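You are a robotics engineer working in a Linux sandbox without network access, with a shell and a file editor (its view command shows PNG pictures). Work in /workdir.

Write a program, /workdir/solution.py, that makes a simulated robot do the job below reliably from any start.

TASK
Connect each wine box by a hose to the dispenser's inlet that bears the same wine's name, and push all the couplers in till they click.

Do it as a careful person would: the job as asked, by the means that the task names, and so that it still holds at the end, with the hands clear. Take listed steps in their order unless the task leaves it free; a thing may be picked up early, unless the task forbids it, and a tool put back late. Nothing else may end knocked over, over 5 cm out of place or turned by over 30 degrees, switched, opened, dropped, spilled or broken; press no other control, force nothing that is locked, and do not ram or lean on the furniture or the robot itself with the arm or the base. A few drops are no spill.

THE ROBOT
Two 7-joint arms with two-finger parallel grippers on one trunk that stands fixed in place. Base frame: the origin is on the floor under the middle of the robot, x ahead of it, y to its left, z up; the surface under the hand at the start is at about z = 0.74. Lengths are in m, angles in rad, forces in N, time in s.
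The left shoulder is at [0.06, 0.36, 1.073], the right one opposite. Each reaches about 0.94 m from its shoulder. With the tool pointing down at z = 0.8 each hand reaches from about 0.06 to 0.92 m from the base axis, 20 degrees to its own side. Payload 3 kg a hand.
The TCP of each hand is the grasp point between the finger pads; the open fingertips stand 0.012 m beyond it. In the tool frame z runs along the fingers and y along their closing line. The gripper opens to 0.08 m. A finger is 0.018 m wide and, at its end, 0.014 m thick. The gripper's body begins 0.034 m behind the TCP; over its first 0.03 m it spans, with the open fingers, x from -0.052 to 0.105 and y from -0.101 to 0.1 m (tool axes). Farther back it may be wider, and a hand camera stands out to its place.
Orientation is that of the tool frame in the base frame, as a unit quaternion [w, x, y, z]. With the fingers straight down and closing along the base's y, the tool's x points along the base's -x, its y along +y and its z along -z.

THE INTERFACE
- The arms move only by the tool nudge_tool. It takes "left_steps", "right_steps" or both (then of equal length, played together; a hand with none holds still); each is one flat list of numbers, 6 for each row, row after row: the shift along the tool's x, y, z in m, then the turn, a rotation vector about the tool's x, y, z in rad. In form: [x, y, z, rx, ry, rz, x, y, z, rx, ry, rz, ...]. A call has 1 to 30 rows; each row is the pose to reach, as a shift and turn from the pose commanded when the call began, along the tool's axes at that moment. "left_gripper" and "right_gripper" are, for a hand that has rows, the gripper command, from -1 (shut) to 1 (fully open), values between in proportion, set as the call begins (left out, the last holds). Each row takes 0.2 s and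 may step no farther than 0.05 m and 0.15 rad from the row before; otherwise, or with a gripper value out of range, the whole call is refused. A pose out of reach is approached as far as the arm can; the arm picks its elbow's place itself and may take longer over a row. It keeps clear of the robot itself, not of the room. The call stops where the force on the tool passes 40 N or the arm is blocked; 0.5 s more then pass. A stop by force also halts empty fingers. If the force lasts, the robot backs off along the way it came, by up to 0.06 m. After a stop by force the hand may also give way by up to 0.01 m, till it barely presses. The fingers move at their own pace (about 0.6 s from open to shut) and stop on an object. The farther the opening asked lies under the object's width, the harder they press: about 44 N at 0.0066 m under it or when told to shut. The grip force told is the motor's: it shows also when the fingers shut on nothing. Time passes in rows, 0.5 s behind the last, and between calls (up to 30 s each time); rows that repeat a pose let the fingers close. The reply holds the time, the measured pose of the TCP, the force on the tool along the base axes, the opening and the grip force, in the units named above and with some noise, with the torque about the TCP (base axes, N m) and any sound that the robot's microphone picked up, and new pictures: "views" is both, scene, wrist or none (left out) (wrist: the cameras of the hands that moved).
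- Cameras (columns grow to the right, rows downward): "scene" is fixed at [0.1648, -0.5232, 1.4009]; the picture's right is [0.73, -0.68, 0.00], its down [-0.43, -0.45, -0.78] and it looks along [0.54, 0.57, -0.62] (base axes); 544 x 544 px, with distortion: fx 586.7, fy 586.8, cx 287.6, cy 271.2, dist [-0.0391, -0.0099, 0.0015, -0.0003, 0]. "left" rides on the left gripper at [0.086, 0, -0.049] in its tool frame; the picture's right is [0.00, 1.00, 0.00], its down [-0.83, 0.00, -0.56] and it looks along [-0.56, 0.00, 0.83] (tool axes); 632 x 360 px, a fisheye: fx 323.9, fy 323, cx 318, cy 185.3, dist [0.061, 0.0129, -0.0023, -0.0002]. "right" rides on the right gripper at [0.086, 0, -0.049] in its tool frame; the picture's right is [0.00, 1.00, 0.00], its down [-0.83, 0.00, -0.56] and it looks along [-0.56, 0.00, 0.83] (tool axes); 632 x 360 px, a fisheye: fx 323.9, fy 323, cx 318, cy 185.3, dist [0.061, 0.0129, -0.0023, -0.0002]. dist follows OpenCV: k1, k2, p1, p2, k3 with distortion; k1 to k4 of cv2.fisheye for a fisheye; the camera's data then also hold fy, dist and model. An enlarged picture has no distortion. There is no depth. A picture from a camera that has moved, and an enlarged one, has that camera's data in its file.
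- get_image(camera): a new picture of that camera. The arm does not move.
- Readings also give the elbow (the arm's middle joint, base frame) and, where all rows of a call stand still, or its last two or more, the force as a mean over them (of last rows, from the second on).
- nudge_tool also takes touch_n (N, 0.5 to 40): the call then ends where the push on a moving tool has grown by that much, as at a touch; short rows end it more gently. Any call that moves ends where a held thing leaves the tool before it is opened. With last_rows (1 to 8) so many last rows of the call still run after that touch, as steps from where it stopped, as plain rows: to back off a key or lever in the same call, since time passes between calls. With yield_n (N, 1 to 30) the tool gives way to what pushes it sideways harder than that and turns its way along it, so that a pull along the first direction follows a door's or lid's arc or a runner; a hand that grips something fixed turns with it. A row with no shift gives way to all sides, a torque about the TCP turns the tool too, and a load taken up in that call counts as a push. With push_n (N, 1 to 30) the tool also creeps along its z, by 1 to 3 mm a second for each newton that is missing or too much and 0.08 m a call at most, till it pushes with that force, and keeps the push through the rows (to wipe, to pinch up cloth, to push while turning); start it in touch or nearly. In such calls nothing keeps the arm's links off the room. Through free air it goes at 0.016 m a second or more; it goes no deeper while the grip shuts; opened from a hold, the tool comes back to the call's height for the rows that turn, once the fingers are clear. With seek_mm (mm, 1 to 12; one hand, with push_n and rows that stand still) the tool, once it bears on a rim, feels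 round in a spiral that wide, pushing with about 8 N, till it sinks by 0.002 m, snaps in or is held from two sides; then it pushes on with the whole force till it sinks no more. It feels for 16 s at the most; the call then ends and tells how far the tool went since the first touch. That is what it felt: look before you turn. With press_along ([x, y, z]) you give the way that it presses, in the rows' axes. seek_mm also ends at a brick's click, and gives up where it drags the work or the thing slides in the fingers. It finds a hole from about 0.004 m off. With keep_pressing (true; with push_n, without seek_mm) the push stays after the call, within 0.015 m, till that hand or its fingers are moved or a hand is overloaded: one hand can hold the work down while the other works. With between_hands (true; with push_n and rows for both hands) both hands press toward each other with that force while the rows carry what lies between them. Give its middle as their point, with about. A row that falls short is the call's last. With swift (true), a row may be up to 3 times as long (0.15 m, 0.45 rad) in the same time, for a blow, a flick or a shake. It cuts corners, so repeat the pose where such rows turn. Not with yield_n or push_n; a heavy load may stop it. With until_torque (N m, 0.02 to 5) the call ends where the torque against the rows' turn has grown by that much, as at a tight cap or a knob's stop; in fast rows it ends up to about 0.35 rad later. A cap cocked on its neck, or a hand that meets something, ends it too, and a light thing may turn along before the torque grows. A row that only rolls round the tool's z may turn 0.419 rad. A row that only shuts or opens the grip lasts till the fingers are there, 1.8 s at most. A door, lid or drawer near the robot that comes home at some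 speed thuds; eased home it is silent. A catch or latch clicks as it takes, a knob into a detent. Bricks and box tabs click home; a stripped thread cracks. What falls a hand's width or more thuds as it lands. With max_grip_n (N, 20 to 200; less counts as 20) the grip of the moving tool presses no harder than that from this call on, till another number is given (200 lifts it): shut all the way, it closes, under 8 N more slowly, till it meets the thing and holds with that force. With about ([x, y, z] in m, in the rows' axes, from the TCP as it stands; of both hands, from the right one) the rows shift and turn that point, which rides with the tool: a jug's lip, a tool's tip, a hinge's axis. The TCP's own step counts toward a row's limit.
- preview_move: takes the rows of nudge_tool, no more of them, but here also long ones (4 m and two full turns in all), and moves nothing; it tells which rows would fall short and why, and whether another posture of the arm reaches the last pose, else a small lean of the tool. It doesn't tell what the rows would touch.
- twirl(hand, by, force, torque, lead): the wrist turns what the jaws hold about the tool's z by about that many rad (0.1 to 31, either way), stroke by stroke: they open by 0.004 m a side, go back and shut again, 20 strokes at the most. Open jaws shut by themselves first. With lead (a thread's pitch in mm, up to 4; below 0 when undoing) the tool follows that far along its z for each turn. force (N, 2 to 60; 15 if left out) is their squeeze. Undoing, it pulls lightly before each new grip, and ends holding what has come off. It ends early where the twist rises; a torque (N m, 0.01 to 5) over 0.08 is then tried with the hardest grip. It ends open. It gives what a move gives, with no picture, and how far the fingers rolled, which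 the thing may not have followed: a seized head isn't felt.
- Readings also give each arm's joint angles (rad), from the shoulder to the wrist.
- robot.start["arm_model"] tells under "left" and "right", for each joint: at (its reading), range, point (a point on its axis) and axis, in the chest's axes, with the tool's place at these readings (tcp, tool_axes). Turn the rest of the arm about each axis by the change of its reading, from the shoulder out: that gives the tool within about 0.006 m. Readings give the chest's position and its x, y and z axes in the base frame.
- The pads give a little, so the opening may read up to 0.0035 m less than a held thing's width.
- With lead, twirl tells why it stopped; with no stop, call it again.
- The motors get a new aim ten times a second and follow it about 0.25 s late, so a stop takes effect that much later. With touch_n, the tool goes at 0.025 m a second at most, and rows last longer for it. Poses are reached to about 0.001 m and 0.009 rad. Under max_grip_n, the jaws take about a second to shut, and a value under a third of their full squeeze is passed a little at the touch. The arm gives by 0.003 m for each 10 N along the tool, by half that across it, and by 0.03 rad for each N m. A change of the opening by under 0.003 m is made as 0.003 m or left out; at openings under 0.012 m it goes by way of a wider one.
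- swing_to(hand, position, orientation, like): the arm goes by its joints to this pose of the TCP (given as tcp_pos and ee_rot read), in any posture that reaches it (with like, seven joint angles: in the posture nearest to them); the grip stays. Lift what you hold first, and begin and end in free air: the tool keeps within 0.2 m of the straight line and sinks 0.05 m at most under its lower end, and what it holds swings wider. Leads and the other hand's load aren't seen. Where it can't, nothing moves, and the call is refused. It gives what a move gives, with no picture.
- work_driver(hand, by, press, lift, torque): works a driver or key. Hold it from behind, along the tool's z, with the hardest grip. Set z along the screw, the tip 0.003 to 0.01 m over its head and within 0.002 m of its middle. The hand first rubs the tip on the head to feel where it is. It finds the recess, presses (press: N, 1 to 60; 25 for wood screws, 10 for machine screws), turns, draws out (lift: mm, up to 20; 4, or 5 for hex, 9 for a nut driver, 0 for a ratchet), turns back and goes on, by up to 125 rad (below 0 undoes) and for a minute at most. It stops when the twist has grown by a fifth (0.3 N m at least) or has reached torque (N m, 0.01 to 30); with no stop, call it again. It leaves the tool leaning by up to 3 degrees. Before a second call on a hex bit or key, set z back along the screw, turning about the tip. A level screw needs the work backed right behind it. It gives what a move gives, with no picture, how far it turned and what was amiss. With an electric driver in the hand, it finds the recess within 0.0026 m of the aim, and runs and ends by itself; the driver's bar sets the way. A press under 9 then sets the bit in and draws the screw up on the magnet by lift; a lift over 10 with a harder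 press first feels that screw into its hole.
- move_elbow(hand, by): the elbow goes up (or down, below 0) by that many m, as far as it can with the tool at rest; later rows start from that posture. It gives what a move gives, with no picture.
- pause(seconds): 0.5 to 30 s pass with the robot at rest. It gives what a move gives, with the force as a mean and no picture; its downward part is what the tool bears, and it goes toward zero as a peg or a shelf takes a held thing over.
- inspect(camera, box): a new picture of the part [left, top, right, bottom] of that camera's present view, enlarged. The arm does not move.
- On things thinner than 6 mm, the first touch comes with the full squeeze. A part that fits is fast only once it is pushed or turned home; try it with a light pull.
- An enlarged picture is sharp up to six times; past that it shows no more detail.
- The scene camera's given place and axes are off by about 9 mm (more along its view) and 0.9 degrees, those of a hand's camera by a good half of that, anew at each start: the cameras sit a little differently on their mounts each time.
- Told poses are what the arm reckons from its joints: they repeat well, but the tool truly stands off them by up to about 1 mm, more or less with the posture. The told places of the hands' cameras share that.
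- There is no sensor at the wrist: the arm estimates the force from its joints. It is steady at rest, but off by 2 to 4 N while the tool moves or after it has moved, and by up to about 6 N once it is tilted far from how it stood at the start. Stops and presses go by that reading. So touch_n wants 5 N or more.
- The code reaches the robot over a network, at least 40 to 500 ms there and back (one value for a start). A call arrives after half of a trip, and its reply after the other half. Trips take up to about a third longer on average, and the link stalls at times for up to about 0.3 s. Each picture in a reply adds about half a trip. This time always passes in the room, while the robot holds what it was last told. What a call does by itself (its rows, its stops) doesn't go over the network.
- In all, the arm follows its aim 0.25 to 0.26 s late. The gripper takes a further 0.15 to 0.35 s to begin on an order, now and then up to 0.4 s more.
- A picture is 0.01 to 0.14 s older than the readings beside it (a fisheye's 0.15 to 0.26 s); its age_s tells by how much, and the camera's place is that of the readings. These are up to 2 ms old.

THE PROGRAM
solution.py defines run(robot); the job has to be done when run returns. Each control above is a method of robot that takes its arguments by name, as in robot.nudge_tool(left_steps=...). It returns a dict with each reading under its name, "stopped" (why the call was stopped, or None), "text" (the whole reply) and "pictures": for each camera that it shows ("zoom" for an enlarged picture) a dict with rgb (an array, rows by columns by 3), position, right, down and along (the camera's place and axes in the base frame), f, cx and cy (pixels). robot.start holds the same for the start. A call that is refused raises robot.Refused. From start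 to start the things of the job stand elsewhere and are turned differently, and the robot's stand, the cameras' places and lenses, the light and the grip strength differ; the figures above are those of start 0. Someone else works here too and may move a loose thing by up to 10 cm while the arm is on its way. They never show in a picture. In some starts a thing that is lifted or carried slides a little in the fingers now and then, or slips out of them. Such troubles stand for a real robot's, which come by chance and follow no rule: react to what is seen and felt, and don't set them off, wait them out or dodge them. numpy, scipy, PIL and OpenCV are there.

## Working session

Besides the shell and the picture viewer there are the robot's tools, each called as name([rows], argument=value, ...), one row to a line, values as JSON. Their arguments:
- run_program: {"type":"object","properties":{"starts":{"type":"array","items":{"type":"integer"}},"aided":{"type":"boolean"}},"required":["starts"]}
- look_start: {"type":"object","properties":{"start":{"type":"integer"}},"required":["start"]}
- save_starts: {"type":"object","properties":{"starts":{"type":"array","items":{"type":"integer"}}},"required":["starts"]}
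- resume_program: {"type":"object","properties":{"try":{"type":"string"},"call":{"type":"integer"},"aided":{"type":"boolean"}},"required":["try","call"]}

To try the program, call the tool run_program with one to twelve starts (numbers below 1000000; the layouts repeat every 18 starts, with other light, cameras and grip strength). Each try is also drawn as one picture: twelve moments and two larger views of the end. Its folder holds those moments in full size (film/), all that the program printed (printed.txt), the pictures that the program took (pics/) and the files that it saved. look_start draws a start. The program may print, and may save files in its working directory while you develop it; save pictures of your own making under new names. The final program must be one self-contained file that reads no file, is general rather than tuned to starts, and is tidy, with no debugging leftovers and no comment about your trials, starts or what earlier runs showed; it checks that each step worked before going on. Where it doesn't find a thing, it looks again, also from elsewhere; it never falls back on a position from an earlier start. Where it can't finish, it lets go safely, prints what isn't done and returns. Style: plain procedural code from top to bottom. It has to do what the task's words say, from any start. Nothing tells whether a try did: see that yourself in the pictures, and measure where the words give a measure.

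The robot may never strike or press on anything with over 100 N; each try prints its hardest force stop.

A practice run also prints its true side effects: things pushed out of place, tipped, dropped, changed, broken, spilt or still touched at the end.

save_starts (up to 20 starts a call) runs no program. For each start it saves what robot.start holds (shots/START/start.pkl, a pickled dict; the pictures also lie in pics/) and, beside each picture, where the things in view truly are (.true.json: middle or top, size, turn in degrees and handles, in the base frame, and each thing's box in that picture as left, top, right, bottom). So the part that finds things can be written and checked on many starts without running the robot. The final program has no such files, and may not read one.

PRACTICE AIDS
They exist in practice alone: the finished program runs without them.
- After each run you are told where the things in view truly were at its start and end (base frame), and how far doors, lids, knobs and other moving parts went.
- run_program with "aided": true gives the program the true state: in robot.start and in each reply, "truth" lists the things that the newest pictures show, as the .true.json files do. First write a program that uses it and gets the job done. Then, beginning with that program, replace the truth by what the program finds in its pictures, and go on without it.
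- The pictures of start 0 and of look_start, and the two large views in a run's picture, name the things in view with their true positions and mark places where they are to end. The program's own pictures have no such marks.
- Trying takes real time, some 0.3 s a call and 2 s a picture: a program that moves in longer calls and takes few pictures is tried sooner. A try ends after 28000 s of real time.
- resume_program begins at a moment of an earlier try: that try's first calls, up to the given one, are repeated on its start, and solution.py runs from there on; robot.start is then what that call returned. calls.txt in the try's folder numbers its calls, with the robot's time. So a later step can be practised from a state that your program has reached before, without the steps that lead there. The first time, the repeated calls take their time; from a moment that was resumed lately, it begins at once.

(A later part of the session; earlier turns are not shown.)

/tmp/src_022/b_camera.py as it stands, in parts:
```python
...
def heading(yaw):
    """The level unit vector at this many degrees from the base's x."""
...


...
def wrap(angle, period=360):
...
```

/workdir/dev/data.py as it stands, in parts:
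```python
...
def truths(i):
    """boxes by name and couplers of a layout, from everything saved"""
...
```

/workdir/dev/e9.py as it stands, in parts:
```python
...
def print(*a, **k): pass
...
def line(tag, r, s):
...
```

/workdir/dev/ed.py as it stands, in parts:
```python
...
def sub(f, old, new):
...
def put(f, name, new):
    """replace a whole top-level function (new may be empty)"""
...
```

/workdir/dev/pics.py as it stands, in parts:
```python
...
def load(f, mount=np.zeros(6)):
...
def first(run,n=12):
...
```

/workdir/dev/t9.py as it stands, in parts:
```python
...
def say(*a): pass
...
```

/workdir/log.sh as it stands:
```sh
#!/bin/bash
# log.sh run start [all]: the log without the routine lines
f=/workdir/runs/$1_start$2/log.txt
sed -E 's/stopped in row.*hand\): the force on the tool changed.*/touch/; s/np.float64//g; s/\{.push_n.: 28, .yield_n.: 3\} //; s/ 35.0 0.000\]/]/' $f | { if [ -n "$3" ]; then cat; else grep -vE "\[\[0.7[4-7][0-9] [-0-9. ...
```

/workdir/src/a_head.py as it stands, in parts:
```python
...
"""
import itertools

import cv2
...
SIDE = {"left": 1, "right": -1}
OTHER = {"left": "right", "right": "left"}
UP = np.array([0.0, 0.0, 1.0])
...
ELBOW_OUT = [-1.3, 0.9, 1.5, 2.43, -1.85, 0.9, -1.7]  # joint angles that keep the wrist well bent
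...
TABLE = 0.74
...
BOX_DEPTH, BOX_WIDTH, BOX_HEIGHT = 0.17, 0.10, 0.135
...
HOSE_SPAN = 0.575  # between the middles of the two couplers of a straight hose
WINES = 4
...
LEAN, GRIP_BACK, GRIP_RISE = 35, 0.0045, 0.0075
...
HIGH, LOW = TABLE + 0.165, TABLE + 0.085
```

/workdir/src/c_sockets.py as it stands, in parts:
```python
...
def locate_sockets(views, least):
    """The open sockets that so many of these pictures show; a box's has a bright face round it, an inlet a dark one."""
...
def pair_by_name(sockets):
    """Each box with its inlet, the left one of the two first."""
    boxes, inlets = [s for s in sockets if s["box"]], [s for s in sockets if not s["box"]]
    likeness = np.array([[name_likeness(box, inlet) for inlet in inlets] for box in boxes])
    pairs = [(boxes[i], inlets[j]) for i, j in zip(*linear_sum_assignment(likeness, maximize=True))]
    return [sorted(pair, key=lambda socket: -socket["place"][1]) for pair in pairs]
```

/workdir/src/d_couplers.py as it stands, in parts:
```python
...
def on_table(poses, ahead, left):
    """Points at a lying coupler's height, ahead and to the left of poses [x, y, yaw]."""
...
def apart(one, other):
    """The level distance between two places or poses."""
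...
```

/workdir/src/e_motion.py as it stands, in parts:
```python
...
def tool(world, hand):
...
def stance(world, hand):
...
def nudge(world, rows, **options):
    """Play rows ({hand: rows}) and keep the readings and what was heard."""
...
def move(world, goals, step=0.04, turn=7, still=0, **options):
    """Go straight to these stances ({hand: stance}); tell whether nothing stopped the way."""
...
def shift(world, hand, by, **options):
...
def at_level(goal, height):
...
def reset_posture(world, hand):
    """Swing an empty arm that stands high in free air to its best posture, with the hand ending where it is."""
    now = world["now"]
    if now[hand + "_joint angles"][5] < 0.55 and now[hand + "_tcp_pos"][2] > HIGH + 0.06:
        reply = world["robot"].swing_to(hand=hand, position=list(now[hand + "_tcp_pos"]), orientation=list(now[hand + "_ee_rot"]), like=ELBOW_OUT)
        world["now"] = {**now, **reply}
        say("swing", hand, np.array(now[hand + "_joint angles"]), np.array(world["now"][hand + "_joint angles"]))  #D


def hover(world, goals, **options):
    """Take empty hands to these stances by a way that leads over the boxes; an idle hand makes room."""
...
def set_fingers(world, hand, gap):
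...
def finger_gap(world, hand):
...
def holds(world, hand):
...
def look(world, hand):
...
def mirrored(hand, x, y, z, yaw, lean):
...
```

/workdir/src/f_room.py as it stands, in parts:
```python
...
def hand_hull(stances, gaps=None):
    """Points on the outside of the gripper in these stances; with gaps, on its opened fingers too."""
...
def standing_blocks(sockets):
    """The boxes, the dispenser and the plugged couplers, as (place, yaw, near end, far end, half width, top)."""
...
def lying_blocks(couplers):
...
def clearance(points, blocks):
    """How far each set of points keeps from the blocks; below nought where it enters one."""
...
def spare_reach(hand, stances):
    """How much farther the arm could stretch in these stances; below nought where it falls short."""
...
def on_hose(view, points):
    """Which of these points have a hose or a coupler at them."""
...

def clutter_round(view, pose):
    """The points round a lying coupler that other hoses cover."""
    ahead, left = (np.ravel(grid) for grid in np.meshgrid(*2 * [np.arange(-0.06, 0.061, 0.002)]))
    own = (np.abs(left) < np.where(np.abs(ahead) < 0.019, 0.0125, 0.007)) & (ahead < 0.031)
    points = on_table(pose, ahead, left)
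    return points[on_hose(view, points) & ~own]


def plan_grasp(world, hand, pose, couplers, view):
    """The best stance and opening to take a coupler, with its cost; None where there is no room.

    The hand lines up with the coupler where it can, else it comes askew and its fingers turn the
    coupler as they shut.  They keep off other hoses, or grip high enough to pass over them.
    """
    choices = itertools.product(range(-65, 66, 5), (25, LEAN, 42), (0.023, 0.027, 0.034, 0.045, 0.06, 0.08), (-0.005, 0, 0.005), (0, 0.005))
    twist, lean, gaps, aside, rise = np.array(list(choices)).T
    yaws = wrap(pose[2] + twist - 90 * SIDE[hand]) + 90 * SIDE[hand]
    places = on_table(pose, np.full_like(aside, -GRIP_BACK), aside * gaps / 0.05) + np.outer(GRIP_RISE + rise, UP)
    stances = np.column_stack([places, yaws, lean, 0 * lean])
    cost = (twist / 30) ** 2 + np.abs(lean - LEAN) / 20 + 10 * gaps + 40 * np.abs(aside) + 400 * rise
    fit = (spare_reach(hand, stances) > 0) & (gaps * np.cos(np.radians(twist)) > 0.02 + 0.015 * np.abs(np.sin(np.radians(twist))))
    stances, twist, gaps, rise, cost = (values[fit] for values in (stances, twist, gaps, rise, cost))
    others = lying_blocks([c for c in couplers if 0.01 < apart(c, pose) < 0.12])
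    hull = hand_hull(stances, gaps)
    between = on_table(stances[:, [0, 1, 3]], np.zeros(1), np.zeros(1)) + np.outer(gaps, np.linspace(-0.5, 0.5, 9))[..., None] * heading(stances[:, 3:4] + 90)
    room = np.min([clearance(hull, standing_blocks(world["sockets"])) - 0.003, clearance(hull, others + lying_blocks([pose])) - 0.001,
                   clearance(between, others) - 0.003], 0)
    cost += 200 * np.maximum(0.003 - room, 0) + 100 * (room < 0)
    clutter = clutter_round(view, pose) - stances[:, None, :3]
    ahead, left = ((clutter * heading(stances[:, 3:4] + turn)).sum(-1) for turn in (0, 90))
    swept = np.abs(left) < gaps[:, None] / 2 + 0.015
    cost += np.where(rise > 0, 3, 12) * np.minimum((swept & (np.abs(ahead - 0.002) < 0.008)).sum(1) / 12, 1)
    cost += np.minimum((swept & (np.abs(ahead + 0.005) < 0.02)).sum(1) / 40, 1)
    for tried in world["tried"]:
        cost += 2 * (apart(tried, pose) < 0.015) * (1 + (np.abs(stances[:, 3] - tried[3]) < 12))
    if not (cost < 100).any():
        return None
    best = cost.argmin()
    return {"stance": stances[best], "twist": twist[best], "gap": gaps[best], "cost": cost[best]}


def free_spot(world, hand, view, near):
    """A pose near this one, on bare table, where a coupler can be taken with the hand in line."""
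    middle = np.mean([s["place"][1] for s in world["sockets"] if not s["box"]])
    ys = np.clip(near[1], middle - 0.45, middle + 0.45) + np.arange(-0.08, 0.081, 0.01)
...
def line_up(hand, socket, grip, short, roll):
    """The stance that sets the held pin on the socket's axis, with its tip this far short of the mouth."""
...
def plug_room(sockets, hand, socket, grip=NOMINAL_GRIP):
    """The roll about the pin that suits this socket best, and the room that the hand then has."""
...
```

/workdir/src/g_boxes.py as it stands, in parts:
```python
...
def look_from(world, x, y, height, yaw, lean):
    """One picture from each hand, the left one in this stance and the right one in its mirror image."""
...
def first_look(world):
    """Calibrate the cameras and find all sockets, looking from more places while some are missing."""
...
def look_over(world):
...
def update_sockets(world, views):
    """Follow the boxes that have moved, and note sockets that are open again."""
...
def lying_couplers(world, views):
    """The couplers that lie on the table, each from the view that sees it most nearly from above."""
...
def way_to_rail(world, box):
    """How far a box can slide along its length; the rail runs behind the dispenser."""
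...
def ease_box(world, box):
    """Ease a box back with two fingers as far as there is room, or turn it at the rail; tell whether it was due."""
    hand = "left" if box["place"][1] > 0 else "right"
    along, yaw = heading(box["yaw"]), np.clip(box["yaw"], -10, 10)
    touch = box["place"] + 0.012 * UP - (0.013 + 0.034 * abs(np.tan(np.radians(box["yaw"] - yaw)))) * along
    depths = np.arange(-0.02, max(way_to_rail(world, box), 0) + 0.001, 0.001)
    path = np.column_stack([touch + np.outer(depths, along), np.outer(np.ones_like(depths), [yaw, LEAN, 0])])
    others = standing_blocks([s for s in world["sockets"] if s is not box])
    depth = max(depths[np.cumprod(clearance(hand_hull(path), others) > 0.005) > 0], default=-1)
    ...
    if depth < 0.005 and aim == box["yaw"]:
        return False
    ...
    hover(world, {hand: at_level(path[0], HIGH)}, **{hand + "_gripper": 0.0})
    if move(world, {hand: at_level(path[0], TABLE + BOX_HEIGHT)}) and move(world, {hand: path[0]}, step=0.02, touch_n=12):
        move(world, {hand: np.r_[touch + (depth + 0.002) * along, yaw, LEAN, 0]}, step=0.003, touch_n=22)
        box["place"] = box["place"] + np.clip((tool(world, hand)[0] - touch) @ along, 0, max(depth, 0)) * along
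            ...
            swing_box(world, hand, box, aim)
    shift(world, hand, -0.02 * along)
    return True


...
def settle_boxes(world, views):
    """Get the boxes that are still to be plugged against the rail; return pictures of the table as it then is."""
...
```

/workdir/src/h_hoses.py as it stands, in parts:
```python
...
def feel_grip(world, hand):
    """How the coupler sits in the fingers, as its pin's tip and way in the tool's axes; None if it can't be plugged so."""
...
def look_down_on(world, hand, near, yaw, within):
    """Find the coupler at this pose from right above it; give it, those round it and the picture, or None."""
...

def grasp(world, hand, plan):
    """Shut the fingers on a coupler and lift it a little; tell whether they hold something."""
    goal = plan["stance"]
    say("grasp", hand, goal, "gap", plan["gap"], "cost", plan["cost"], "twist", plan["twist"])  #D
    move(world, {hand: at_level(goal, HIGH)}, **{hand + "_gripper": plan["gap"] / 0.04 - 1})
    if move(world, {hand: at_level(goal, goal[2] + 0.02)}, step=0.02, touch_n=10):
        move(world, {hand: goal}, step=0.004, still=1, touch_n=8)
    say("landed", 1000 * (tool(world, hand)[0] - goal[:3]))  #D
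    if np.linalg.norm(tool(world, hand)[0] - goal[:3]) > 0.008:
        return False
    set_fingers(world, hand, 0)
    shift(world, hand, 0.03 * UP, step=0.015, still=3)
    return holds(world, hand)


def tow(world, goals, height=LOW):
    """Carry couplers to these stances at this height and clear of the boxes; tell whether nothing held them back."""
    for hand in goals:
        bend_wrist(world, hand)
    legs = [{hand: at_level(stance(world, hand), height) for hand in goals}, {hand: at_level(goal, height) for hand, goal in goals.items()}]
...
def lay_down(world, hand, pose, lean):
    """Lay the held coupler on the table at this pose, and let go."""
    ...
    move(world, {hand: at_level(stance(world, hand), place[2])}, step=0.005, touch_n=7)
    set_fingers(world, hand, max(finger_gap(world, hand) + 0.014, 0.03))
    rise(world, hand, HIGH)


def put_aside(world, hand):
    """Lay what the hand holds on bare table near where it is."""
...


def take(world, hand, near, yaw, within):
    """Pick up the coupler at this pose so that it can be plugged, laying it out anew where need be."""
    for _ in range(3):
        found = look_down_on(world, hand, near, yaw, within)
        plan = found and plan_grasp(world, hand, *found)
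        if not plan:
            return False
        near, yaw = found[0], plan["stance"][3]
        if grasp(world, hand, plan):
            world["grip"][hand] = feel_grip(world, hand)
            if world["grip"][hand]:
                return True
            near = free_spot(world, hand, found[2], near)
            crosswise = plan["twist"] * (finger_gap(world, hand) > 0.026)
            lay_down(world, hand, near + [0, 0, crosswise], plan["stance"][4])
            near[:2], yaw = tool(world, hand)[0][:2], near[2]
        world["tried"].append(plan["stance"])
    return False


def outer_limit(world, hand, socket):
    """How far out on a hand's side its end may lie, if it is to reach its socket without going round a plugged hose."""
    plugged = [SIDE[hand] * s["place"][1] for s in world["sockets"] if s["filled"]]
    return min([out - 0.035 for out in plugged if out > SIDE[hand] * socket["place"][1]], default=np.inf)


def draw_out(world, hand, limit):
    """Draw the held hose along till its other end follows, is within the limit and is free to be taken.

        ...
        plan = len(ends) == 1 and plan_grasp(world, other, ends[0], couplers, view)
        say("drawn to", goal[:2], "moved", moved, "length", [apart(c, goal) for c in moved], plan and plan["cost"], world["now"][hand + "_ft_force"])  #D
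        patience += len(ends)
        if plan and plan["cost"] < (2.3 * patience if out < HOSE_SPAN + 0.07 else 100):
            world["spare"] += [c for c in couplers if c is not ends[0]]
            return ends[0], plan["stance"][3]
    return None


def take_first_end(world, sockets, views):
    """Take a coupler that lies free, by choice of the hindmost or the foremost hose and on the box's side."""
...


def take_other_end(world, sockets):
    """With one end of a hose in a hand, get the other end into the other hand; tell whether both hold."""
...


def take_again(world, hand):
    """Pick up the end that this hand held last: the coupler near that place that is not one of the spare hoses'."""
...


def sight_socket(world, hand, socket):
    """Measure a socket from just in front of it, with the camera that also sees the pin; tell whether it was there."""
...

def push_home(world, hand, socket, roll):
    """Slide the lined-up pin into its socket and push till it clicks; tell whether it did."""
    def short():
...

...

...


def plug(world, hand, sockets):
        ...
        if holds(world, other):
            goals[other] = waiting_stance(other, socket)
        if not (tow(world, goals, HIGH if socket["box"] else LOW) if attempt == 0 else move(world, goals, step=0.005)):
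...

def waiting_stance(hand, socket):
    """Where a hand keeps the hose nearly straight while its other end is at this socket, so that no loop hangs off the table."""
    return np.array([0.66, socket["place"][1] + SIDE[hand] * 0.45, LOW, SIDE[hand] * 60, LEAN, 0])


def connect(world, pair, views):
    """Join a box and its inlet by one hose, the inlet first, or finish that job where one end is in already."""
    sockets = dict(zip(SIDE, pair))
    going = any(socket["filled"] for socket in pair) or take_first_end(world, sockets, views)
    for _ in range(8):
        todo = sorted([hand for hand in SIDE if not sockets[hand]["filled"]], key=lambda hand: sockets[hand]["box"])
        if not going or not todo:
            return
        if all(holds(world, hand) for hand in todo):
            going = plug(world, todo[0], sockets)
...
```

```bash
cd /workdir && W=150 ./log.sh 026 108 all | awk '$1>=195 && $1<=300' | grep -v "swing\|elbow"; W=150 ./log.sh 024 1 all | awk '$1>=150 && $1<=200'| grep -v "swing\|elbow"; python3 - <<'EOF'
import sys; sys.path.insert(0,'/workdir/dev')
import json,glob,numpy as np
for i in range(18):
    T={}
    for f in glob.glob(f'/workdir/shots/{i}/pics/*.true.json'):
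        d=json.load(open(f)); d=d if isinstance(d,list) else d.get('things',d)
        for t in d:
            T[(t['name'],tuple(np.round(t['middle'],3)))]=t
    print(i,' '.join(f"{k[0][:3]}({k[1][0]:.3f},{k[1][1]:.2f},{t['turn']+90 if 'turn' in t else list(t)})" for k,t in sorted(T.items(),key=lambda kv:-kv[0][1][1]) if 'box' in k[0]))
EOF
```

```text
  200 === pair [0.085 -0.180]
  204 offers [(-0.400 r [68 -29]) (-0.100 r [64 -19]) (4.7 l [63 40]) (9.8 l [74 30])]
  209 look down right [0.677 -0.291 -101.0] found [0.677 -0.290 -100.0]
  209 grasp right [0.678 -0.286 0.756 -90.0] gap 0.034 cost 0.451 twist 10.0
  219 landed [-0.823 -0.169 -0.100]
  222 grip right tip [31.7 -1.3 -7.4] way [1.0 0.411] match 0.459 free 17.4 gap 16.5
  236 drawn to [0.620 -0.450] moved [] length [] False [2.9 1.0 -1.5]
  238 drawn to [0.620 -0.475] moved [[0.715 0.091 75.0]] length [0.574] 6.7 [0.800 0.000 -0.900]
  240 drawn to [0.620 -0.500] moved [[0.711 0.067 75.0]] length [0.574] 7.1 [2.7 -0.500 -2.1]
  242 drawn to [0.620 -0.525] moved [[0.706 0.043 76.0]] length [0.574] 7.1 [1.8 0.000 -2.3]
  246 drawn to [0.620 -0.550] moved [[0.702 0.021 81.0]] length [0.577] 7.1 [3.0 -2.5 -1.0]
  250 look down left [0.702 0.021 81.0] found [0.701 0.020 81.0]
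  250 grasp left [0.696 0.016 0.761 61.0] gap 0.045 cost 7.1 twist -20.0
  259 landed [0.040 -0.522 -0.500]
  262 grip gap 0.005
  262 lay down left [0.600 -0.000 90.0]
  276 look down left [0.600 -0.005 90.0] found [0.705 0.015 74.0]
  282 drawn to [0.620 -0.560] moved [] length [] False [2.1 -0.600 -1.8]
  283 drawn to [0.620 -0.585] moved [[0.692 -0.014 78.0]] length [0.576] 0.451 [1.5 -1.0 -3.2]
  287 look down left [0.692 -0.014 78.0] found [0.692 -0.014 78.0]
  287 grasp left [0.691 -0.019 0.756 68.0] gap 0.034 cost 0.451 twist -10.0
  297 landed [0.145 -0.589 0.200]
  300 grip left tip [31.8 -1.1 -7.6] way [-0.026 0.027] match 0.568 free 17.6 gap 16.5
  300 plug left [0.790 0.085 0.790] roll 0 room 0.017
  152 landed [0.652 -0.431 0.300]
  153 bad gap 0.031
  159 look down right [0.714 0.042 -72.0] found [0.714 0.049 -59.0]
  159 grasp right [0.716 0.055 0.756 -34.0] gap 0.045 cost 5.4
  170 landed [0.760 -0.454 0.000]
  174 grip right tip [24.8 -0.846 -7.8] way [-0.711 -2.3] match 0.427 free 10.6 gap 16.5
  174 lay down right [0.620 0.089 -60.0]
  192 look down right [0.618 0.093 -60.0] found [0.612 0.044 -70.0]
  198 drawn to [0.620 0.624] moved [] length [] False [4.7 -0.100 -1.3]
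  200 drawn to [0.620 0.649] moved [[0.602 0.072 -90.0]] length [0.578] 0.270 [3.1 1.0 -0.100]Traceback (most recent call last):
  File "<stdin>", line 8, in <module>
KeyError: 'middle'
```

```bash
cd /workdir && python3 - <<'EOF'
import json,glob,numpy as np
f=glob.glob('/workdir/shots/3/pics/*.true.json')[0]; print(open(f).read()[:500])
EOF
cat dev/data.py | head -40
```

```text
{"time_s": 0.0, "things": [{"name": "wine hose", "centre": [0.586, -0.004, 0.745], "corners": [[0.595, -0.275, 0.749], [0.595, -0.275, 0.749], [0.599, 0.266, 0.749], [0.599, 0.266, 0.749]], "top_z": 0.749, "box": [327, 101, 360, 371]}, {"name": "hose coupler", "centre": [0.602, 0.291, 0.749], "size": [0.018, 0.018, 0.053], "yaw": -8.0, "tilt": 90, "foot_top_z": [0.738, 0.76], "box": [340, 371, 353, 407]}, {"name": "hose coupler", "centre": [0.596, -0.299, 0.749], "size": [0.018, 0.018, 0.053], "
import pickle, glob, numpy as np
np.set_printoptions(precision=4, suppress=True, linewidth=170)
for f in sorted(glob.glob('/workdir/src/[a-y]_*.py')): exec(open(f).read())
def survey(i):
    f = sorted(glob.glob(f'/workdir/runs/*_start{i}/survey.pkl'))[-1]
    out = pickle.load(open(f, 'rb'))
    views = [make_view(r['pictures'][h], h, np.zeros(6)) for r in out[:6] for h in SIDE]
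    zooms = [make_view(r['pictures']['zoom'], r['hand'], np.zeros(6)) for r in out[6:]]
    truth = {}
    for r in out:
        for t in r.get('truth', []): truth[(t['name'], tuple(t['centre']))] = t
    return views, zooms, list(truth.values())

import json
def truths(i):
    """boxes by name and couplers of a layout, from everything saved"""
    T = []
    for f in glob.glob(f'/workdir/shots/{i}/pics/*.true.json'): T += json.load(open(f))['things']
    for f in glob.glob(f'/workdir/runs/0[01]*_start{i}/survey.pkl'):
        for r in pickle.load(open(f, 'rb')): T += r.get('truth', [])
    B = {t['name'].split()[0]: (np.array(t['centre']), t['yaw'] + 90) for t in T if 'box' in t['name']}
    C = []
    for t in T:
        if 'coupler' in t['name'] and not any(np.linalg.norm(np.array(t['centre']) - c[0]) < 0.004 for c in C): C.append((np.array(t['centre']), t['yaw']))
    return B, C

def calibrated(i):
    import os
    f = f'/workdir/v/cal{i}.pkl'
    views = survey(i)[0]
    world = {"mount": {h: np.zeros(6) for h in SIDE}}
    if os.path.exists(f):
        world = pickle.load(open(f, 'rb'))
        for v in views: remount(v, world['mount'][v['hand']])
    else:
        calibrate(world, views); pickle.dump(world, open(f, 'wb'))
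    return world, views
SET = [0, 1, 2, 3, 4, 5, 6, 11, 12, 13, 14, 17]
```

```bash
cd /workdir && python3 - <<'EOF'
exec(open('dev/data.py').read())
for i in range(18):
    B,C=truths(i)
    print(i,' '.join(f"{k[:3]}({v[0][0]:.3f},{v[0][1]:.2f},{v[1]:.0f})" for k,v in sorted(B.items(),key=lambda kv:-kv[1][0][1])), '|', ' '.join(f"{100*c[0][0]:.0f},{100*c[0][1]:.0f}" for c in sorted(C,key=lambda c:(c[0][1]<0,c[0][0]))))
EOF
```

```text
0 whi(0.867,0.42,4) red(0.875,0.28,0) ros(0.838,-0.18,0) taw(0.860,-0.32,-6) | 56,28 63,40 72,37 74,30 60,-31 64,-19 68,-29 86,-12
1 whi(0.835,0.38,7) red(0.872,0.23,-1) ros(0.858,-0.22,-1) taw(0.860,-0.36,-1) | 56,29 58,36 64,34 70,24 56,-30 62,-35 73,-25 75,-20
2 whi(0.840,0.32,15) red(0.875,0.18,0) ros(0.868,-0.27,1) taw(0.868,-0.40,4) | 64,16 65,28 70,38 77,7 52,-28 62,-46 69,-43 74,-21
3 whi(0.844,0.43,30) red(0.868,0.27,4) ros(0.870,-0.17,0) taw(0.817,-0.32,-8) | 57,36 60,29 68,34 69,41 60,-30 65,-22 67,-26 71,-18
4 whi(0.860,0.41,-3) red(0.851,0.28,-6) ros(0.866,-0.19,0) taw(0.842,-0.31,-2) | 59,27 61,41 65,27 74,45 57,-32 62,-31 64,-18 75,-15
5 whi(0.855,0.32,12) red(0.850,0.17,-2) ros(0.849,-0.27,4) taw(0.875,-0.41,0) | 58,21 60,30 66,18 73,21 57,-39 63,-30 64,-38 68,-39
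6 whi(0.843,0.41,6) red(0.863,0.28,0) ros(0.850,-0.17,3) taw(0.826,-0.32,-2) | 60,30 66,40 67,33 71,41 59,-29 63,-19 65,-26 73,-19
7 whi(0.867,0.42,1) red(0.852,0.28,-1) ros(0.875,-0.18,0) taw(0.847,-0.30,1) | 57,35 61,27 69,23 71,46 56,-24 65,-36 71,-31 72,-14
8 whi(0.875,0.41,0) red(0.853,0.27,0) ros(0.875,-0.18,0) taw(0.847,-0.31,0) | 58,24 64,44 68,28 74,40 65,-35 67,-15 73,-31 75,-20
9 whi(0.874,0.36,2) red(0.849,0.23,6) ros(0.834,-0.23,-5) taw(0.840,-0.38,-11) | 56,22 61,21 67,30 76,34 56,-37 63,-38 66,-30 70,-25
10 whi(0.848,0.42,4) red(0.863,0.28,1) ros(0.843,-0.18,2) taw(0.869,-0.31,-4) | 58,35 59,22 67,41 69,33 60,-24 65,-18 68,-37 73,-26
11 whi(0.848,0.45,29) red(0.865,0.27,-3) ros(0.868,-0.18,-5) taw(0.875,-0.31,0) | 65,42 66,29 69,37 74,20 56,-19 63,-17 66,-38 73,-30
12 whi(0.875,0.41,1) red(0.861,0.28,1) ros(0.872,-0.17,5) taw(0.848,-0.34,-35) | 58,28 60,44 64,36 70,40 61,-31 64,-15 66,-23 74,-19
13 whi(0.851,0.40,0) red(0.875,0.28,0) ros(0.858,-0.18,1) taw(0.839,-0.34,-18) | 58,19 63,34 67,33 70,40 57,-25 63,-40 67,-27 70,-19
14 whi(0.833,0.41,1) red(0.831,0.27,3) ros(0.875,-0.18,-1) taw(0.858,-0.31,4) | 56,38 63,26 68,22 71,36 56,-22 58,-33 64,-38 69,-24
15 whi(0.843,0.41,10) red(0.875,0.28,0) ros(0.861,-0.18,6) taw(0.861,-0.32,-1) | 57,30 63,36 69,23 72,44 56,-30 62,-23 63,-36 72,-16
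16 whi(0.874,0.41,2) red(0.838,0.27,3) ros(0.869,-0.18,1) taw(0.866,-0.33,-4) | 56,42 59,30 67,24 74,38 57,-28 61,-17 65,-36 74,-22
17 whi(0.852,0.37,17) red(0.853,0.23,0) ros(0.838,-0.23,-12) taw(0.832,-0.38,-10) | 60,23 68,36 68,19 73,34 60,-36 63,-23 70,-41 71,-25
```

```bash
cd /workdir && cp -r src dev/src_026 && cat > /tmp/e.py <<'EOF'
exec(open('/workdir/dev/ed.py').read())
put('f_room.py', 'clutter_round', '''
def clutter_round(view, pose):
    """The points round a lying coupler that other hoses cover."""
    ahead, left = (np.ravel(grid) for grid in np.meshgrid(np.arange(-0.13, 0.061, 0.002), np.arange(-0.06, 0.061, 0.002)))
    own = (np.abs(left) < np.where(np.abs(ahead) < 0.019, 0.0125, np.maximum(0.007, -0.18 * ahead))) & (ahead < 0.031)
    points = on_table(pose, ahead, left)
    return points[on_hose(view, points) & ~own]


def raised_hoses(sockets):
    """Points on the stretch of each plugged hose that stands off the table."""
    stretches = [s["place"] - np.outer(np.arange(0.04, 0.115, 0.003), heading(s["yaw"])) for s in sockets if s["filled"]]
    return np.reshape(stretches, (-1, 3))


def crossings(world, view, pose):
    """How far ahead of a lying coupler's middle other hoses cross its line."""
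    ahead = np.arange(-0.06, 0.05, 0.002)
    left, right = (ahead[on_hose(view, on_table(pose, ahead, np.full_like(ahead, lane)))] for lane in (0.015, -0.015))
    seen = np.add.outer(left, right)[np.abs(np.subtract.outer(left, right)) < 0.02] / 2
    raised = raised_hoses(world["sockets"]) - np.r_[pose[:2], 0]
    return np.r_[seen, (raised @ heading(pose[2]))[np.abs(raised @ heading(pose[2] + 90)) < 0.012]]


def swept(points, stances, gaps, near, far):
    """How many of these points the fingers sweep as they shut in each stance, between near and far ahead of the TCP."""
    ahead, left = (((points - stances[:, None, :3]) * heading(stances[:, 3:4] + turn)).sum(-1) for turn in (0, 90))
    return ((np.abs(left) < gaps[:, None] / 2 + 0.015) & (ahead > near) & (ahead < far)).sum(1)
''')
put('f_room.py', 'plan_grasp', '''
def plan_grasp(world, hand, pose, couplers, view):
    """The best stance and opening to take a coupler, with its cost; None where there is no room.

    The hand lines up with the coupler where it can, else it comes askew and its fingers turn the
    coupler as they shut.  They keep off other hoses, or grip high enough to pass over one that lies
    alongside.  A coupler under another hose is gripped by its own hose, to be pulled clear first.
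    """
    across = crossings(world, view, pose)
    pull = 0.055 - across[(across > -0.022) & (across < 0.034)].min(initial=0.055)
    holds_at = [(max(pull - 0.025, 0.035) + more, 0) for more in (0, 0.012, 0.024)] if pull else [(GRIP_BACK, 0), (GRIP_BACK, 0.005)]
    choices = itertools.product(range(-65, 66, 5), (25, LEAN, 42), (0.023, 0.027, 0.034, 0.045, 0.06, 0.08), (-0.005, 0, 0.005), holds_at)
    twist, lean, gaps, aside, back, rise = np.array([(*choice[:-1], *choice[-1]) for choice in choices]).T
    yaws = wrap(pose[2] + twist - 90 * SIDE[hand]) + 90 * SIDE[hand]
    stances = np.column_stack([on_table(pose, -back, aside * gaps / 0.05) + np.outer(GRIP_RISE + rise, UP), yaws, lean, 0 * lean])
    cost = (twist / 30) ** 2 + np.abs(lean - LEAN) / 20 + 10 * gaps + 40 * np.abs(aside) + 400 * rise + 80 * (back - GRIP_BACK)
    fit = (spare_reach(hand, stances) > 0) & (gaps * np.cos(np.radians(twist)) > 0.02 + 0.015 * np.abs(np.sin(np.radians(twist))) + back / 10 * (pull > 0))
    stances, twist, gaps, rise, cost = (values[fit] for values in (stances, twist, gaps, rise, cost))
    others = lying_blocks([c for c in couplers if 0.01 < apart(c, pose) < 0.16])
    hull = hand_hull(stances, gaps)
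    between = on_table(stances[:, [0, 1, 3]], np.zeros(1), np.zeros(1)) + np.outer(gaps, np.linspace(-0.5, 0.5, 9))[..., None] * heading(stances[:, 3:4] + 90)
    room = np.min([clearance(hull, standing_blocks(world["sockets"])) - 0.003, clearance(hull, others + lying_blocks([pose])) - 0.001,
                   clearance(between, others) - 0.003], 0)
    barred = on_table(pose, *(np.ravel(grid) for grid in np.meshgrid(np.unique(across.round(3)), np.linspace(-0.03, 0.03, 13))))
    straddling = swept(np.vstack([barred, raised_hoses(world["sockets"])]), stances, gaps, -0.012, 0.016) > 0
    cost += 200 * np.maximum(0.003 - room, 0) + 100 * ((room < 0) | straddling)
    clutter = clutter_round(view, pose)
    cost += np.where(rise > 0, 3, 12) * np.minimum(swept(clutter, stances, gaps, -0.006, 0.01) / 12, 1)
    cost += np.minimum(swept(clutter, stances, gaps, -0.025, 0.015) / 40, 1)
    for tried in world["tried"]:
        cost += 3 * (np.hypot(*(stances - tried)[:, :2].T) < 0.02) * (1 + (np.abs(stances[:, 3] - tried[3]) < 12))
    if not (cost < 100).any():
        return None
    best = cost.argmin()
    return {"stance": stances[best], "twist": twist[best], "gap": gaps[best], "pull": pull, "cost": cost[best]}
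''')
put('h_hoses.py', 'grasp', '''
def grasp(world, hand, plan):
    """Come down as planned and shut the fingers; tell whether they hold something."""
    goal = plan["stance"]
    say("grasp", hand, goal, "gap", plan["gap"], "cost", plan["cost"], "twist", plan["twist"], "pull", plan["pull"])  #D
    move(world, {hand: at_level(goal, HIGH)}, **{hand + "_gripper": plan["gap"] / 0.04 - 1})
    if move(world, {hand: at_level(goal, goal[2] + 0.02)}, step=0.02, touch_n=10):
        move(world, {hand: goal}, step=0.004, still=1, touch_n=8)
    say("landed", 1000 * (tool(world, hand)[0] - goal[:3]))  #D
    if np.linalg.norm(tool(world, hand)[0] - goal[:3]) > 0.008:
        return False
    set_fingers(world, hand, 0)
    return holds(world, hand)


def let_go(world, hand):
    set_fingers(world, hand, max(finger_gap(world, hand) + 0.014, 0.025))
    rise(world, hand, HIGH)
''')
sub('h_hoses.py', '''    set_fingers(world, hand, max(finger_gap(world, hand) + 0.014, 0.03))
    rise(world, hand, HIGH)
''', '''    let_go(world, hand)
''')
put('h_hoses.py', 'take', '''
def take(world, hand, near, yaw, within):
    """Pick up the coupler at this pose so that it can be plugged, pulling it clear or laying it out anew where need be."""
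    for _ in range(4):
        found = look_down_on(world, hand, near, yaw, within)
        plan = found and plan_grasp(world, hand, *found)
        if not plan:
            return False
        near, yaw = found[0], plan["stance"][3]
        gripped = grasp(world, hand, plan)
        if gripped and plan["pull"]:
            shift(world, hand, 0.002 * UP - plan["pull"] * heading(near[2]), step=0.005, touch_n=10)
            near = near + np.r_[(tool(world, hand)[0] - plan["stance"][:3])[:2], 0]
        elif gripped and finger_gap(world, hand) > 0.012:
            shift(world, hand, 0.03 * UP, step=0.015, still=3)
            world["grip"][hand] = feel_grip(world, hand)
            if world["grip"][hand]:
                return True
            if holds(world, hand):
                near = free_spot(world, hand, found[2], near)
                crosswise = plan["twist"] * (finger_gap(world, hand) > 0.026)
                lay_down(world, hand, near + [0, 0, crosswise], plan["stance"][4])
                near[:2], yaw = tool(world, hand)[0][:2], near[2]
        if holds(world, hand):
            let_go(world, hand)
        world["tried"].append(plan["stance"])
    return False
''')
sub('h_hoses.py', '''        patience += len(ends)
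        if plan and plan["cost"] < (2.3 * patience if out < HOSE_SPAN + 0.07 else 100):
            world["spare"] += [c for c in couplers if c is not ends[0]]
            return ends[0], plan["stance"][3]
''', '''        if plan and not plan["pull"]:
            patience += 2 if out < HOSE_SPAN + 0.07 else 15
            about_to_pass_under = (np.abs(crossings(world, view, ends[0]) + 0.035) < 0.013).any()
            if plan["cost"] < patience + 6 * about_to_pass_under:
                world["spare"] += [c for c in couplers if c is not ends[0]]
                return ends[0], plan["stance"][3]
''')
sub('h_hoses.py', '''plan and plan["cost"], world["now"]''', '''plan and (plan["cost"], plan["pull"]), world["now"]''')
put('h_hoses.py', 'take_first_end', '''
def guess_hoses(couplers):
    """The couplers two by two as they are likely to share a hose; a lone one gets a made-up mate."""
    options = [(abs(apart(a, b) - HOSE_SPAN - 0.01) + 0.3 * abs(a[0] - b[0]), a, b) for a, b in itertools.combinations(couplers, 2)]
    options += [(0.1, a, np.array([a[0], a[1] - np.sign(a[2]) * HOSE_SPAN, -a[2]])) for a in couplers]
    hoses = []
    for _, *ends in sorted(options, key=lambda option: option[0]):
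        if not any(has_end(hose, end) for hose in hoses for end in ends):
            hoses.append(ends)
    return hoses


def has_end(hose, coupler):
    return any(end is coupler for end in hose)


def hardship(world, hose, pairs):
    """How awkward a hose is for the last of these pairs, once the others are plugged and their hoses lie over it."""
    plugged = [s for s in world["sockets"] if s["filled"]] + [s for pair in pairs[:-1] for s in pair]
    first_end = max(hose, key=lambda end: end[1] if pairs[-1][0]["box"] else -end[1])
    aside = min([abs((np.r_[first_end[:2], 0] - s["place"]) @ heading(s["yaw"] + 90)) for s in plugged], default=1)
    middle = np.mean([end[0] - 0.15 * heading(end[2])[0] for end in hose])
    return np.clip(250 * (0.06 - aside), 0, 5) + len(plugged) * max(30 * (middle - 0.66), 15 * (0.61 - middle), 0)


def total_hardship(world, hoses, coupler, pairs):
    """The least hardship of all these pairs, if the first gets this coupler's hose."""
    costs = np.array([[hardship(world, hose, pairs[:k + 1]) + 100 * ((k == 0) != has_end(hose, coupler))
                       for k in range(len(pairs))] for hose in hoses])
    return costs[linear_sum_assignment(costs)].sum()


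def take_first_end(world, pairs, views):
    """Take a coupler for the first of these pairs, by choice on the box's side and of a hose that would be awkward later."""
    if len(lying_couplers(world, views)) < sum(not s["filled"] for s in world["sockets"]):
        views = views + look_from(world, 0.59, 0.42, 0.26, 0, 40)
    couplers = lying_couplers(world, views)
    hoses, offers = guess_hoses(couplers), []
    for (hand, socket), pose in itertools.product(zip(SIDE, pairs[0]), couplers):
        view = min(views, key=lambda v: apart(v["place"], pose))
        plan = SIDE[hand] * heading(pose[2])[1] > -0.3 and plan_grasp(world, hand, pose, couplers, view)
        if plan:
            detour = 0 if socket["box"] else 1.5 if outer_limit(world, hand, socket) > 1 else 5
            astray = 10 * max(0.1 - SIDE[hand] * pose[1], 0)
            offers.append((0.6 * plan["cost"] + detour + astray + total_hardship(world, hoses, pose, pairs), hand, pose, plan["stance"]))
    say("offers", [(round(o[0], 1), o[1][0], (100 * o[2][:2]).round().astype(int).tolist()) for o in sorted(offers, key=lambda o: o[0])])  #D
    if not offers:
        return False
    _, hand, pose, goal = min(offers, key=lambda offer: offer[0])
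    taken = take(world, hand, pose, goal[3], 0.12)
    world["tried"].append(goal)
    world["spare"] = couplers
    return taken
''')
EOF
python3 /tmp/e.py; cat dev/t9.py dev/pics.py
```

```text
exec(open('/workdir/dev/data.py').read())
exec(open('/workdir/src/z_main.py').read())
import time
def say(*a): pass
for i in SET:
    w,v=calibrated(i); w['sockets']=locate_sockets(v[-4:]); w['tried']=[]; w['now']={h+'_finger_gap':0 for h in SIDE}
    pairs=sorted(pair_by_name(w['sockets']),key=lambda p:plugging_turn(w,p))
    t=time.time()
    cs=lying_couplers(w,v[-4:-2])
    out=[]
    for (h,view),p in itertools.product(zip(SIDE,v[-4:-2]),cs):
        pl=plan_grasp(w,h,p,cs,view)
        if pl: out.append("%s(%d,%d) %.1f g%d z%d"%(h[0],p[0]*100,p[1]*100,pl['cost'],pl['gap']*1000,pl['stance'][2]*1000-740))
    print(i,[round(float(p[0]['place'][1]),2) for p in pairs],len(cs),"%.1fs"%(time.time()-t),*out)
exec(open('/workdir/dev/data.py').read())
def load(f, mount=np.zeros(6)):
    j=json.load(open(f[:-4]+'.json')); j['rgb']=cv2.imread(f)[...,::-1]
    return make_view(j,'left' if 'left' in f else 'right',mount)
def first(run,n=12):
    fs=[f for f in sorted(glob.glob(f'/workdir/runs/{run}/pics/*.png')) if 'left' in f or 'right' in f][:n]
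    views=[load(f) for f in fs]; world={"mount":{h:np.zeros(6) for h in SIDE}}
    calibrate(world,views); return world,views
```

```bash
cd /workdir && cat > /tmp/e.py <<'EOF'
exec(open('/workdir/dev/ed.py').read())
put('h_hoses.py', 'push_home', '''
def slide_in(world, hand, socket, roll):
    """Slide the lined-up pin into the mouth of its socket; tell whether it went in."""
    grip = world["grip"][hand]
    if move(world, {hand: line_up(hand, socket, grip, 0.004, roll)}, step=0.012, still=2):
        move(world, {hand: line_up(hand, socket, grip, -0.007, roll)}, step=0.001, touch_n=6)
    place, axes = tool(world, hand)
    say("slid", 1000 * (socket["place"] - place - axes @ grip[0]) @ heading(socket["yaw"]), world["now"][hand + "_ft_force"])  #D
    return (place + axes @ grip[0] - socket["place"]) @ heading(socket["yaw"]) > 0.0023


def push_home(world, hand, socket):
    """Push the coupler in, turning along with a box that gives way; tell whether it clicked."""
    yaw = socket["yaw"]
    for force in (28, 30, 30, 30):
        place, axes = tool(world, hand)
        nudge(world, {hand: np.zeros((12, 6))}, push_n=force, yield_n=3, press_along=(heading(yaw) @ axes).tolist())
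        say("push short", 1000 * (socket["place"] - tool(world, hand)[0] - tool(world, hand)[1] @ world["grip"][hand][0]) @ heading(socket["yaw"]), stance(world, hand)[3:], world["now"][hand + "_ft_force"], world["heard"])  #D
        if "snap" in world["heard"] or not holds(world, hand):
            break
        if socket["box"]:
            turn = np.clip((place - tool(world, hand)[0]) @ heading(yaw + 90) / BOX_DEPTH, -0.1, 0.1)
            nudge(world, {hand: np.r_[0, 0, 0, turn * UP @ axes]}, about=world["grip"][hand][0].tolist())
            yaw += np.degrees(turn)
    return "snap" in world["heard"]
''')
put('h_hoses.py', 'plug', '''
def plug(world, hand, socket):
    """Line the held coupler up with its socket by sight, push it home and let go.

    A coupler that sits badly in the fingers is laid down, to be taken anew.  Tell whether the work
    can go on without a new look at the boxes.
    """
    other = OTHER[hand]
    for attempt in range(3):
        roll, room = plug_room(world["sockets"], hand, socket, world["grip"][hand])
        say("plug", hand, socket["place"], "roll", roll, "room", room)  #D
        if room < 0.001:
            break
        goals = {hand: line_up(hand, socket, world["grip"][hand], 0.042, roll)}
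        if holds(world, other):
            goals[other] = waiting_stance(other, socket)
        if not (tow(world, goals, HIGH if socket["box"] else LOW) if attempt == 0 else move(world, goals, step=0.005)):
            return not all(holds(world, each) for each in goals)
        world["grip"][hand] = feel_grip(world, hand)
        if not sight_socket(world, hand, socket):
            return False
        if not world["grip"][hand]:
            break
        world["heard"] = ""
        entered = slide_in(world, hand, socket, roll)
        if entered and push_home(world, hand, socket):
            socket["filled"] = True
            set_fingers(world, hand, 0.028)
            shift(world, hand, -0.04 * tool(world, hand)[1][:, 2], step=0.015)
            hover(world, {hand: mirrored(hand, 0.58, max(0.36, SIDE[hand] * socket["place"][1]), HIGH + 0.05, 0, LEAN)})
            return True
        shift(world, hand, -0.03 * heading(socket["yaw"]), step=0.004)
        if entered or not holds(world, hand):
            return False
    put_aside(world, hand)
    return True
''')
put('h_hoses.py', 'waiting_stance', '')
put('h_hoses.py', 'put_aside', '''
def waiting_stance(hand, socket):
    """Where a hand keeps the hose nearly straight while its other end is at this socket, so that no loop hangs off the table."""
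    return np.array([0.66, socket["place"][1] + SIDE[hand] * 0.45, LOW, SIDE[hand] * 60, LEAN, 0])


def put_aside(world, hand):
    """Lay what the hand holds on bare table, with the hose stretched out if its other end is plugged."""
    for pair in world["pairs"]:
        if holds(world, hand) and pair[OTHER[hand]]["filled"] and not pair[hand]["filled"]:
            tow(world, {hand: waiting_stance(hand, pair[OTHER[hand]])})
    if holds(world, hand):
        lay_down(world, hand, free_spot(world, hand, look(world, hand), stance(world, hand)[[0, 1, 3]]), LEAN)
''')
put('h_hoses.py', 'connect', '''
def connect(world, pairs, views):
    """Join the first of these pairs by one hose, the inlet first, or finish that job where one end is in already."""
    pair = pairs[0]
    going = ends_in(pair) or take_first_end(world, pairs, views)
    for _ in range(8):
        todo = sorted([hand for hand in SIDE if not pair[hand]["filled"]], key=lambda hand: pair[hand]["box"])
        if not todo:
            world["tried"] = []
        if not going or not todo:
            return
        if all(holds(world, hand) for hand in todo):
            going = plug(world, todo[0], pair[todo[0]])
        else:
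            going = take_again(world, todo[0]) if len(todo) == 1 else take_other_end(world, pair)


def ends_in(pair):
    return sum(socket["filled"] for socket in pair.values())
''')
sub('h_hoses.py', 'for pair in pairs[:-1] for s in pair]', 'for pair in pairs[:-1] for s in pair.values()]')
sub('h_hoses.py', 'pairs[-1][0]["box"]', 'pairs[-1]["left"]["box"]')
sub('h_hoses.py', 'zip(SIDE, pairs[0])', 'pairs[0].items()')
s=open('/workdir/src/h_hoses.py').read()
a=s.index('def take_other_end'); b=s.index('def take_again')
open('/workdir/src/h_hoses.py','w').write(s[:a]+s[a:b].replace('sockets','pair')+s[b:])
sub('c_sockets.py', '''    """Each box with its inlet, the left one of the two first."""''', '''    """Each box with its inlet, under the names of the hands that plug them."""''')
sub('c_sockets.py', '''return [sorted(pair, key=lambda socket: -socket["place"][1]) for pair in pairs]''', '''return [dict(zip(SIDE, sorted(pair, key=lambda socket: -socket["place"][1]))) for pair in pairs]''')
sub('g_boxes.py', '''    if move(world, {hand: at_level(path[0], TABLE + BOX_HEIGHT)}) and move(world, {hand: path[0]}, step=0.02, touch_n=12):
''', '''    arrived = move(world, {hand: path[0]}, step=0.02, touch_n=12)
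    if arrived:
''')
sub('g_boxes.py', '''    shift(world, hand, -0.02 * along)
    return True
''', '''    shift(world, hand, -0.02 * along)
    return arrived
''')
sub('g_boxes.py', 'tell whether it was due', 'tell whether it did')
sub('e_motion.py', '''        reply = world["robot"].swing_to(hand=hand, position=list(now[hand + "_tcp_pos"]), orientation=list(now[hand + "_ee_rot"]), like=ELBOW_OUT)
        world["now"] = {**now, **reply}
''', '''        pose = {"position": list(now[hand + "_tcp_pos"]), "orientation": list(now[hand + "_ee_rot"])}
        with contextlib.suppress(world["robot"].Refused):
            world["now"] = {**now, **world["robot"].swing_to(hand=hand, like=ELBOW_OUT, **pose)}
''')
sub('a_head.py', 'import itertools\n', 'import contextlib\nimport itertools\n')
open('/workdir/src/z_main.py','w').write('''

# ---------------------------------------------------------------- the job

def plugging_turn(world, pair):
    """Half-done pairs come first, then short loops near the middle, so that later hoses have few of them to get past."""
    middle = np.mean([s["place"][1] for s in world["sockets"] if not s["box"]])
    left, right = (socket["place"][1] - middle for socket in pair.values())
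    return left - right + 0.2 * abs(left + right) - ends_in(pair)


def unfinished(world):
    return sorted([pair for pair in world["pairs"] if ends_in(pair) < 2], key=lambda pair: plugging_turn(world, pair))


def run(robot):
    world = {"robot": robot, "now": robot.start, "heard": "", "mount": {hand: np.zeros(6) for hand in SIDE},
             "sockets": [], "pairs": [], "grip": {}, "held_at": {}, "spare": [], "tried": []}
    views = first_look(world)
    if views is None:
        print("Not done: I could not find all boxes and inlets, so no hose is connected.")
        return
    world["pairs"] = pair_by_name(world["sockets"])
    for _ in range(WINES + 6):
        try:
            views = settle_boxes(world, views)
            say("=== pair", [s["place"][1] for s in unfinished(world)[0].values()])  #D
            connect(world, unfinished(world), views)
        except robot.Refused as refusal:
            print("A move was refused:", refusal)
        for hand in SIDE:
            put_aside(world, hand)
        views = look_over(world)
        update_sockets(world, views)
        if not unfinished(world):
            print("Done: every box is connected to its inlet, and each coupler has clicked.")
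            return
    for pair in unfinished(world):
        box = next(socket for socket in pair.values() if socket["box"])
        print(f"Not done: the box at y = {box['place'][1]:.2f} m is not connected to its inlet.")
''')
EOF
python3 /tmp/e.py; ./build.sh dev; cat > dev/t10.py <<'EOF'
exec(open('/workdir/dev/pics.py').read())
exec(open('/workdir/src/z_main.py').read())
import sys, time
def say(*a): pass
def keep(*a): pass
def world_of(run):
    w, v = first(run)
    w.update(sockets=locate_sockets(v[8:], 2), tried=[], now={h + '_finger_gap': 0 for h in SIDE}, spare=[], grip={}, held_at={}, heard='')
    w['pairs'] = pair_by_name(w['sockets'])
    return w, v
def pic(w, run, name):
    return load(f'/workdir/runs/{run}/pics/{name}.png', w['mount']['left' if 'left' in name else 'right'])
def show(p): return p and {k: (np.round(v, 3).tolist()) for k, v in p.items()}
EOF
cat > /tmp/t.py <<'EOF'
exec(open('/workdir/dev/t10.py').read())
for run, before, over, downs in (('026_start116', None, ('252_left','253_right'), ['255_left']), ('026_start113', None, ('374_left','375_right'), ['377_left']), ('026_start117', None, ('240_left','241_right'), ['243_right'])):
    w, v = world_of(run)
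    for s in w['sockets']:
        if s['box']: s['place'] = s['place'] + max(way_to_rail(w, s), 0) * heading(s['yaw'])
    for p in unfinished(w)[:3]:
        for s in p.values(): s['filled'] = True
    pickle.dump(w, open(f'/workdir/v/w{run}.pkl', 'wb'))
    for name in list(over) + downs:
        view = pic(w, run, name); cs = lying_couplers(w, [view])
        for c in cs:
            t = time.time()
            print(run, name, c.round(3), np.unique(crossings(w, view, c).round(3))[[0, -1]] if len(crossings(w, view, c)) else None, show(plan_grasp(w, view['hand'], c, cs, view)), '%.1fs' % (time.time() - t))
EOF
python3 /tmp/t.py
```

```text
1210 solution.py
026_start116 252_left [ 0.742  0.27  66.   ] [-0.13   0.002] {'stance': [0.711, 0.215, 0.756, 26.0, 42.0, 0.0], 'twist': -40.0, 'gap': 0.06, 'pull': 0.064, 'cost': 7.593} 0.3s
026_start116 253_right [  0.676  -0.3   -81.   ] [0.01  0.017] {'stance': [0.67, -0.266, 0.756, -86.0, 35.0, 0.0], 'twist': -5.0, 'gap': 0.027, 'pull': 0.045, 'cost': 2.738} 0.3s
026_start116 255_left [ 0.741  0.269 63.   ] [-0.132 -0.001] {'stance': [0.707, 0.215, 0.756, 28.0, 35.0, 0.0], 'twist': -35.0, 'gap': 0.06, 'pull': 0.065, 'cost': 6.929} 0.3s
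026_start113 374_left [  0.664   0.179 104.   ] [-0.345  0.013] {'stance': [0.673, 0.142, 0.756, 94.0, 35.0, 0.0], 'twist': -10.0, 'gap': 0.027, 'pull': 0.064, 'cost': 3.11} 0.2s
026_start113 375_right [   0.681   -0.396 -111.   ] [-0.13   0.025] {'stance': [0.686, -0.36, 0.756, -86.0, 35.0, 0.0], 'twist': 25.0, 'gap': 0.08, 'pull': 0.042, 'cost': 4.2} 0.3s
026_start113 375_right [  0.663   0.186 107.   ] [-0.214  0.038] None 0.0s
026_start113 377_left [  0.665   0.18  102.   ] [-0.344  0.015] {'stance': [0.673, 0.142, 0.756, 97.0, 35.0, 0.0], 'twist': -5.0, 'gap': 0.027, 'pull': 0.063, 'cost': 2.987} 0.2s
026_start117 240_left [ 0.756  0.336 85.   ] [-0.693 -0.124] None 0.4s
026_start117 241_right [  0.704  -0.253 -95.   ] [-0.467  0.102] None 0.2s
026_start117 243_right [  0.704  -0.253 -95.   ] [-0.467  0.102] None 0.2s
```

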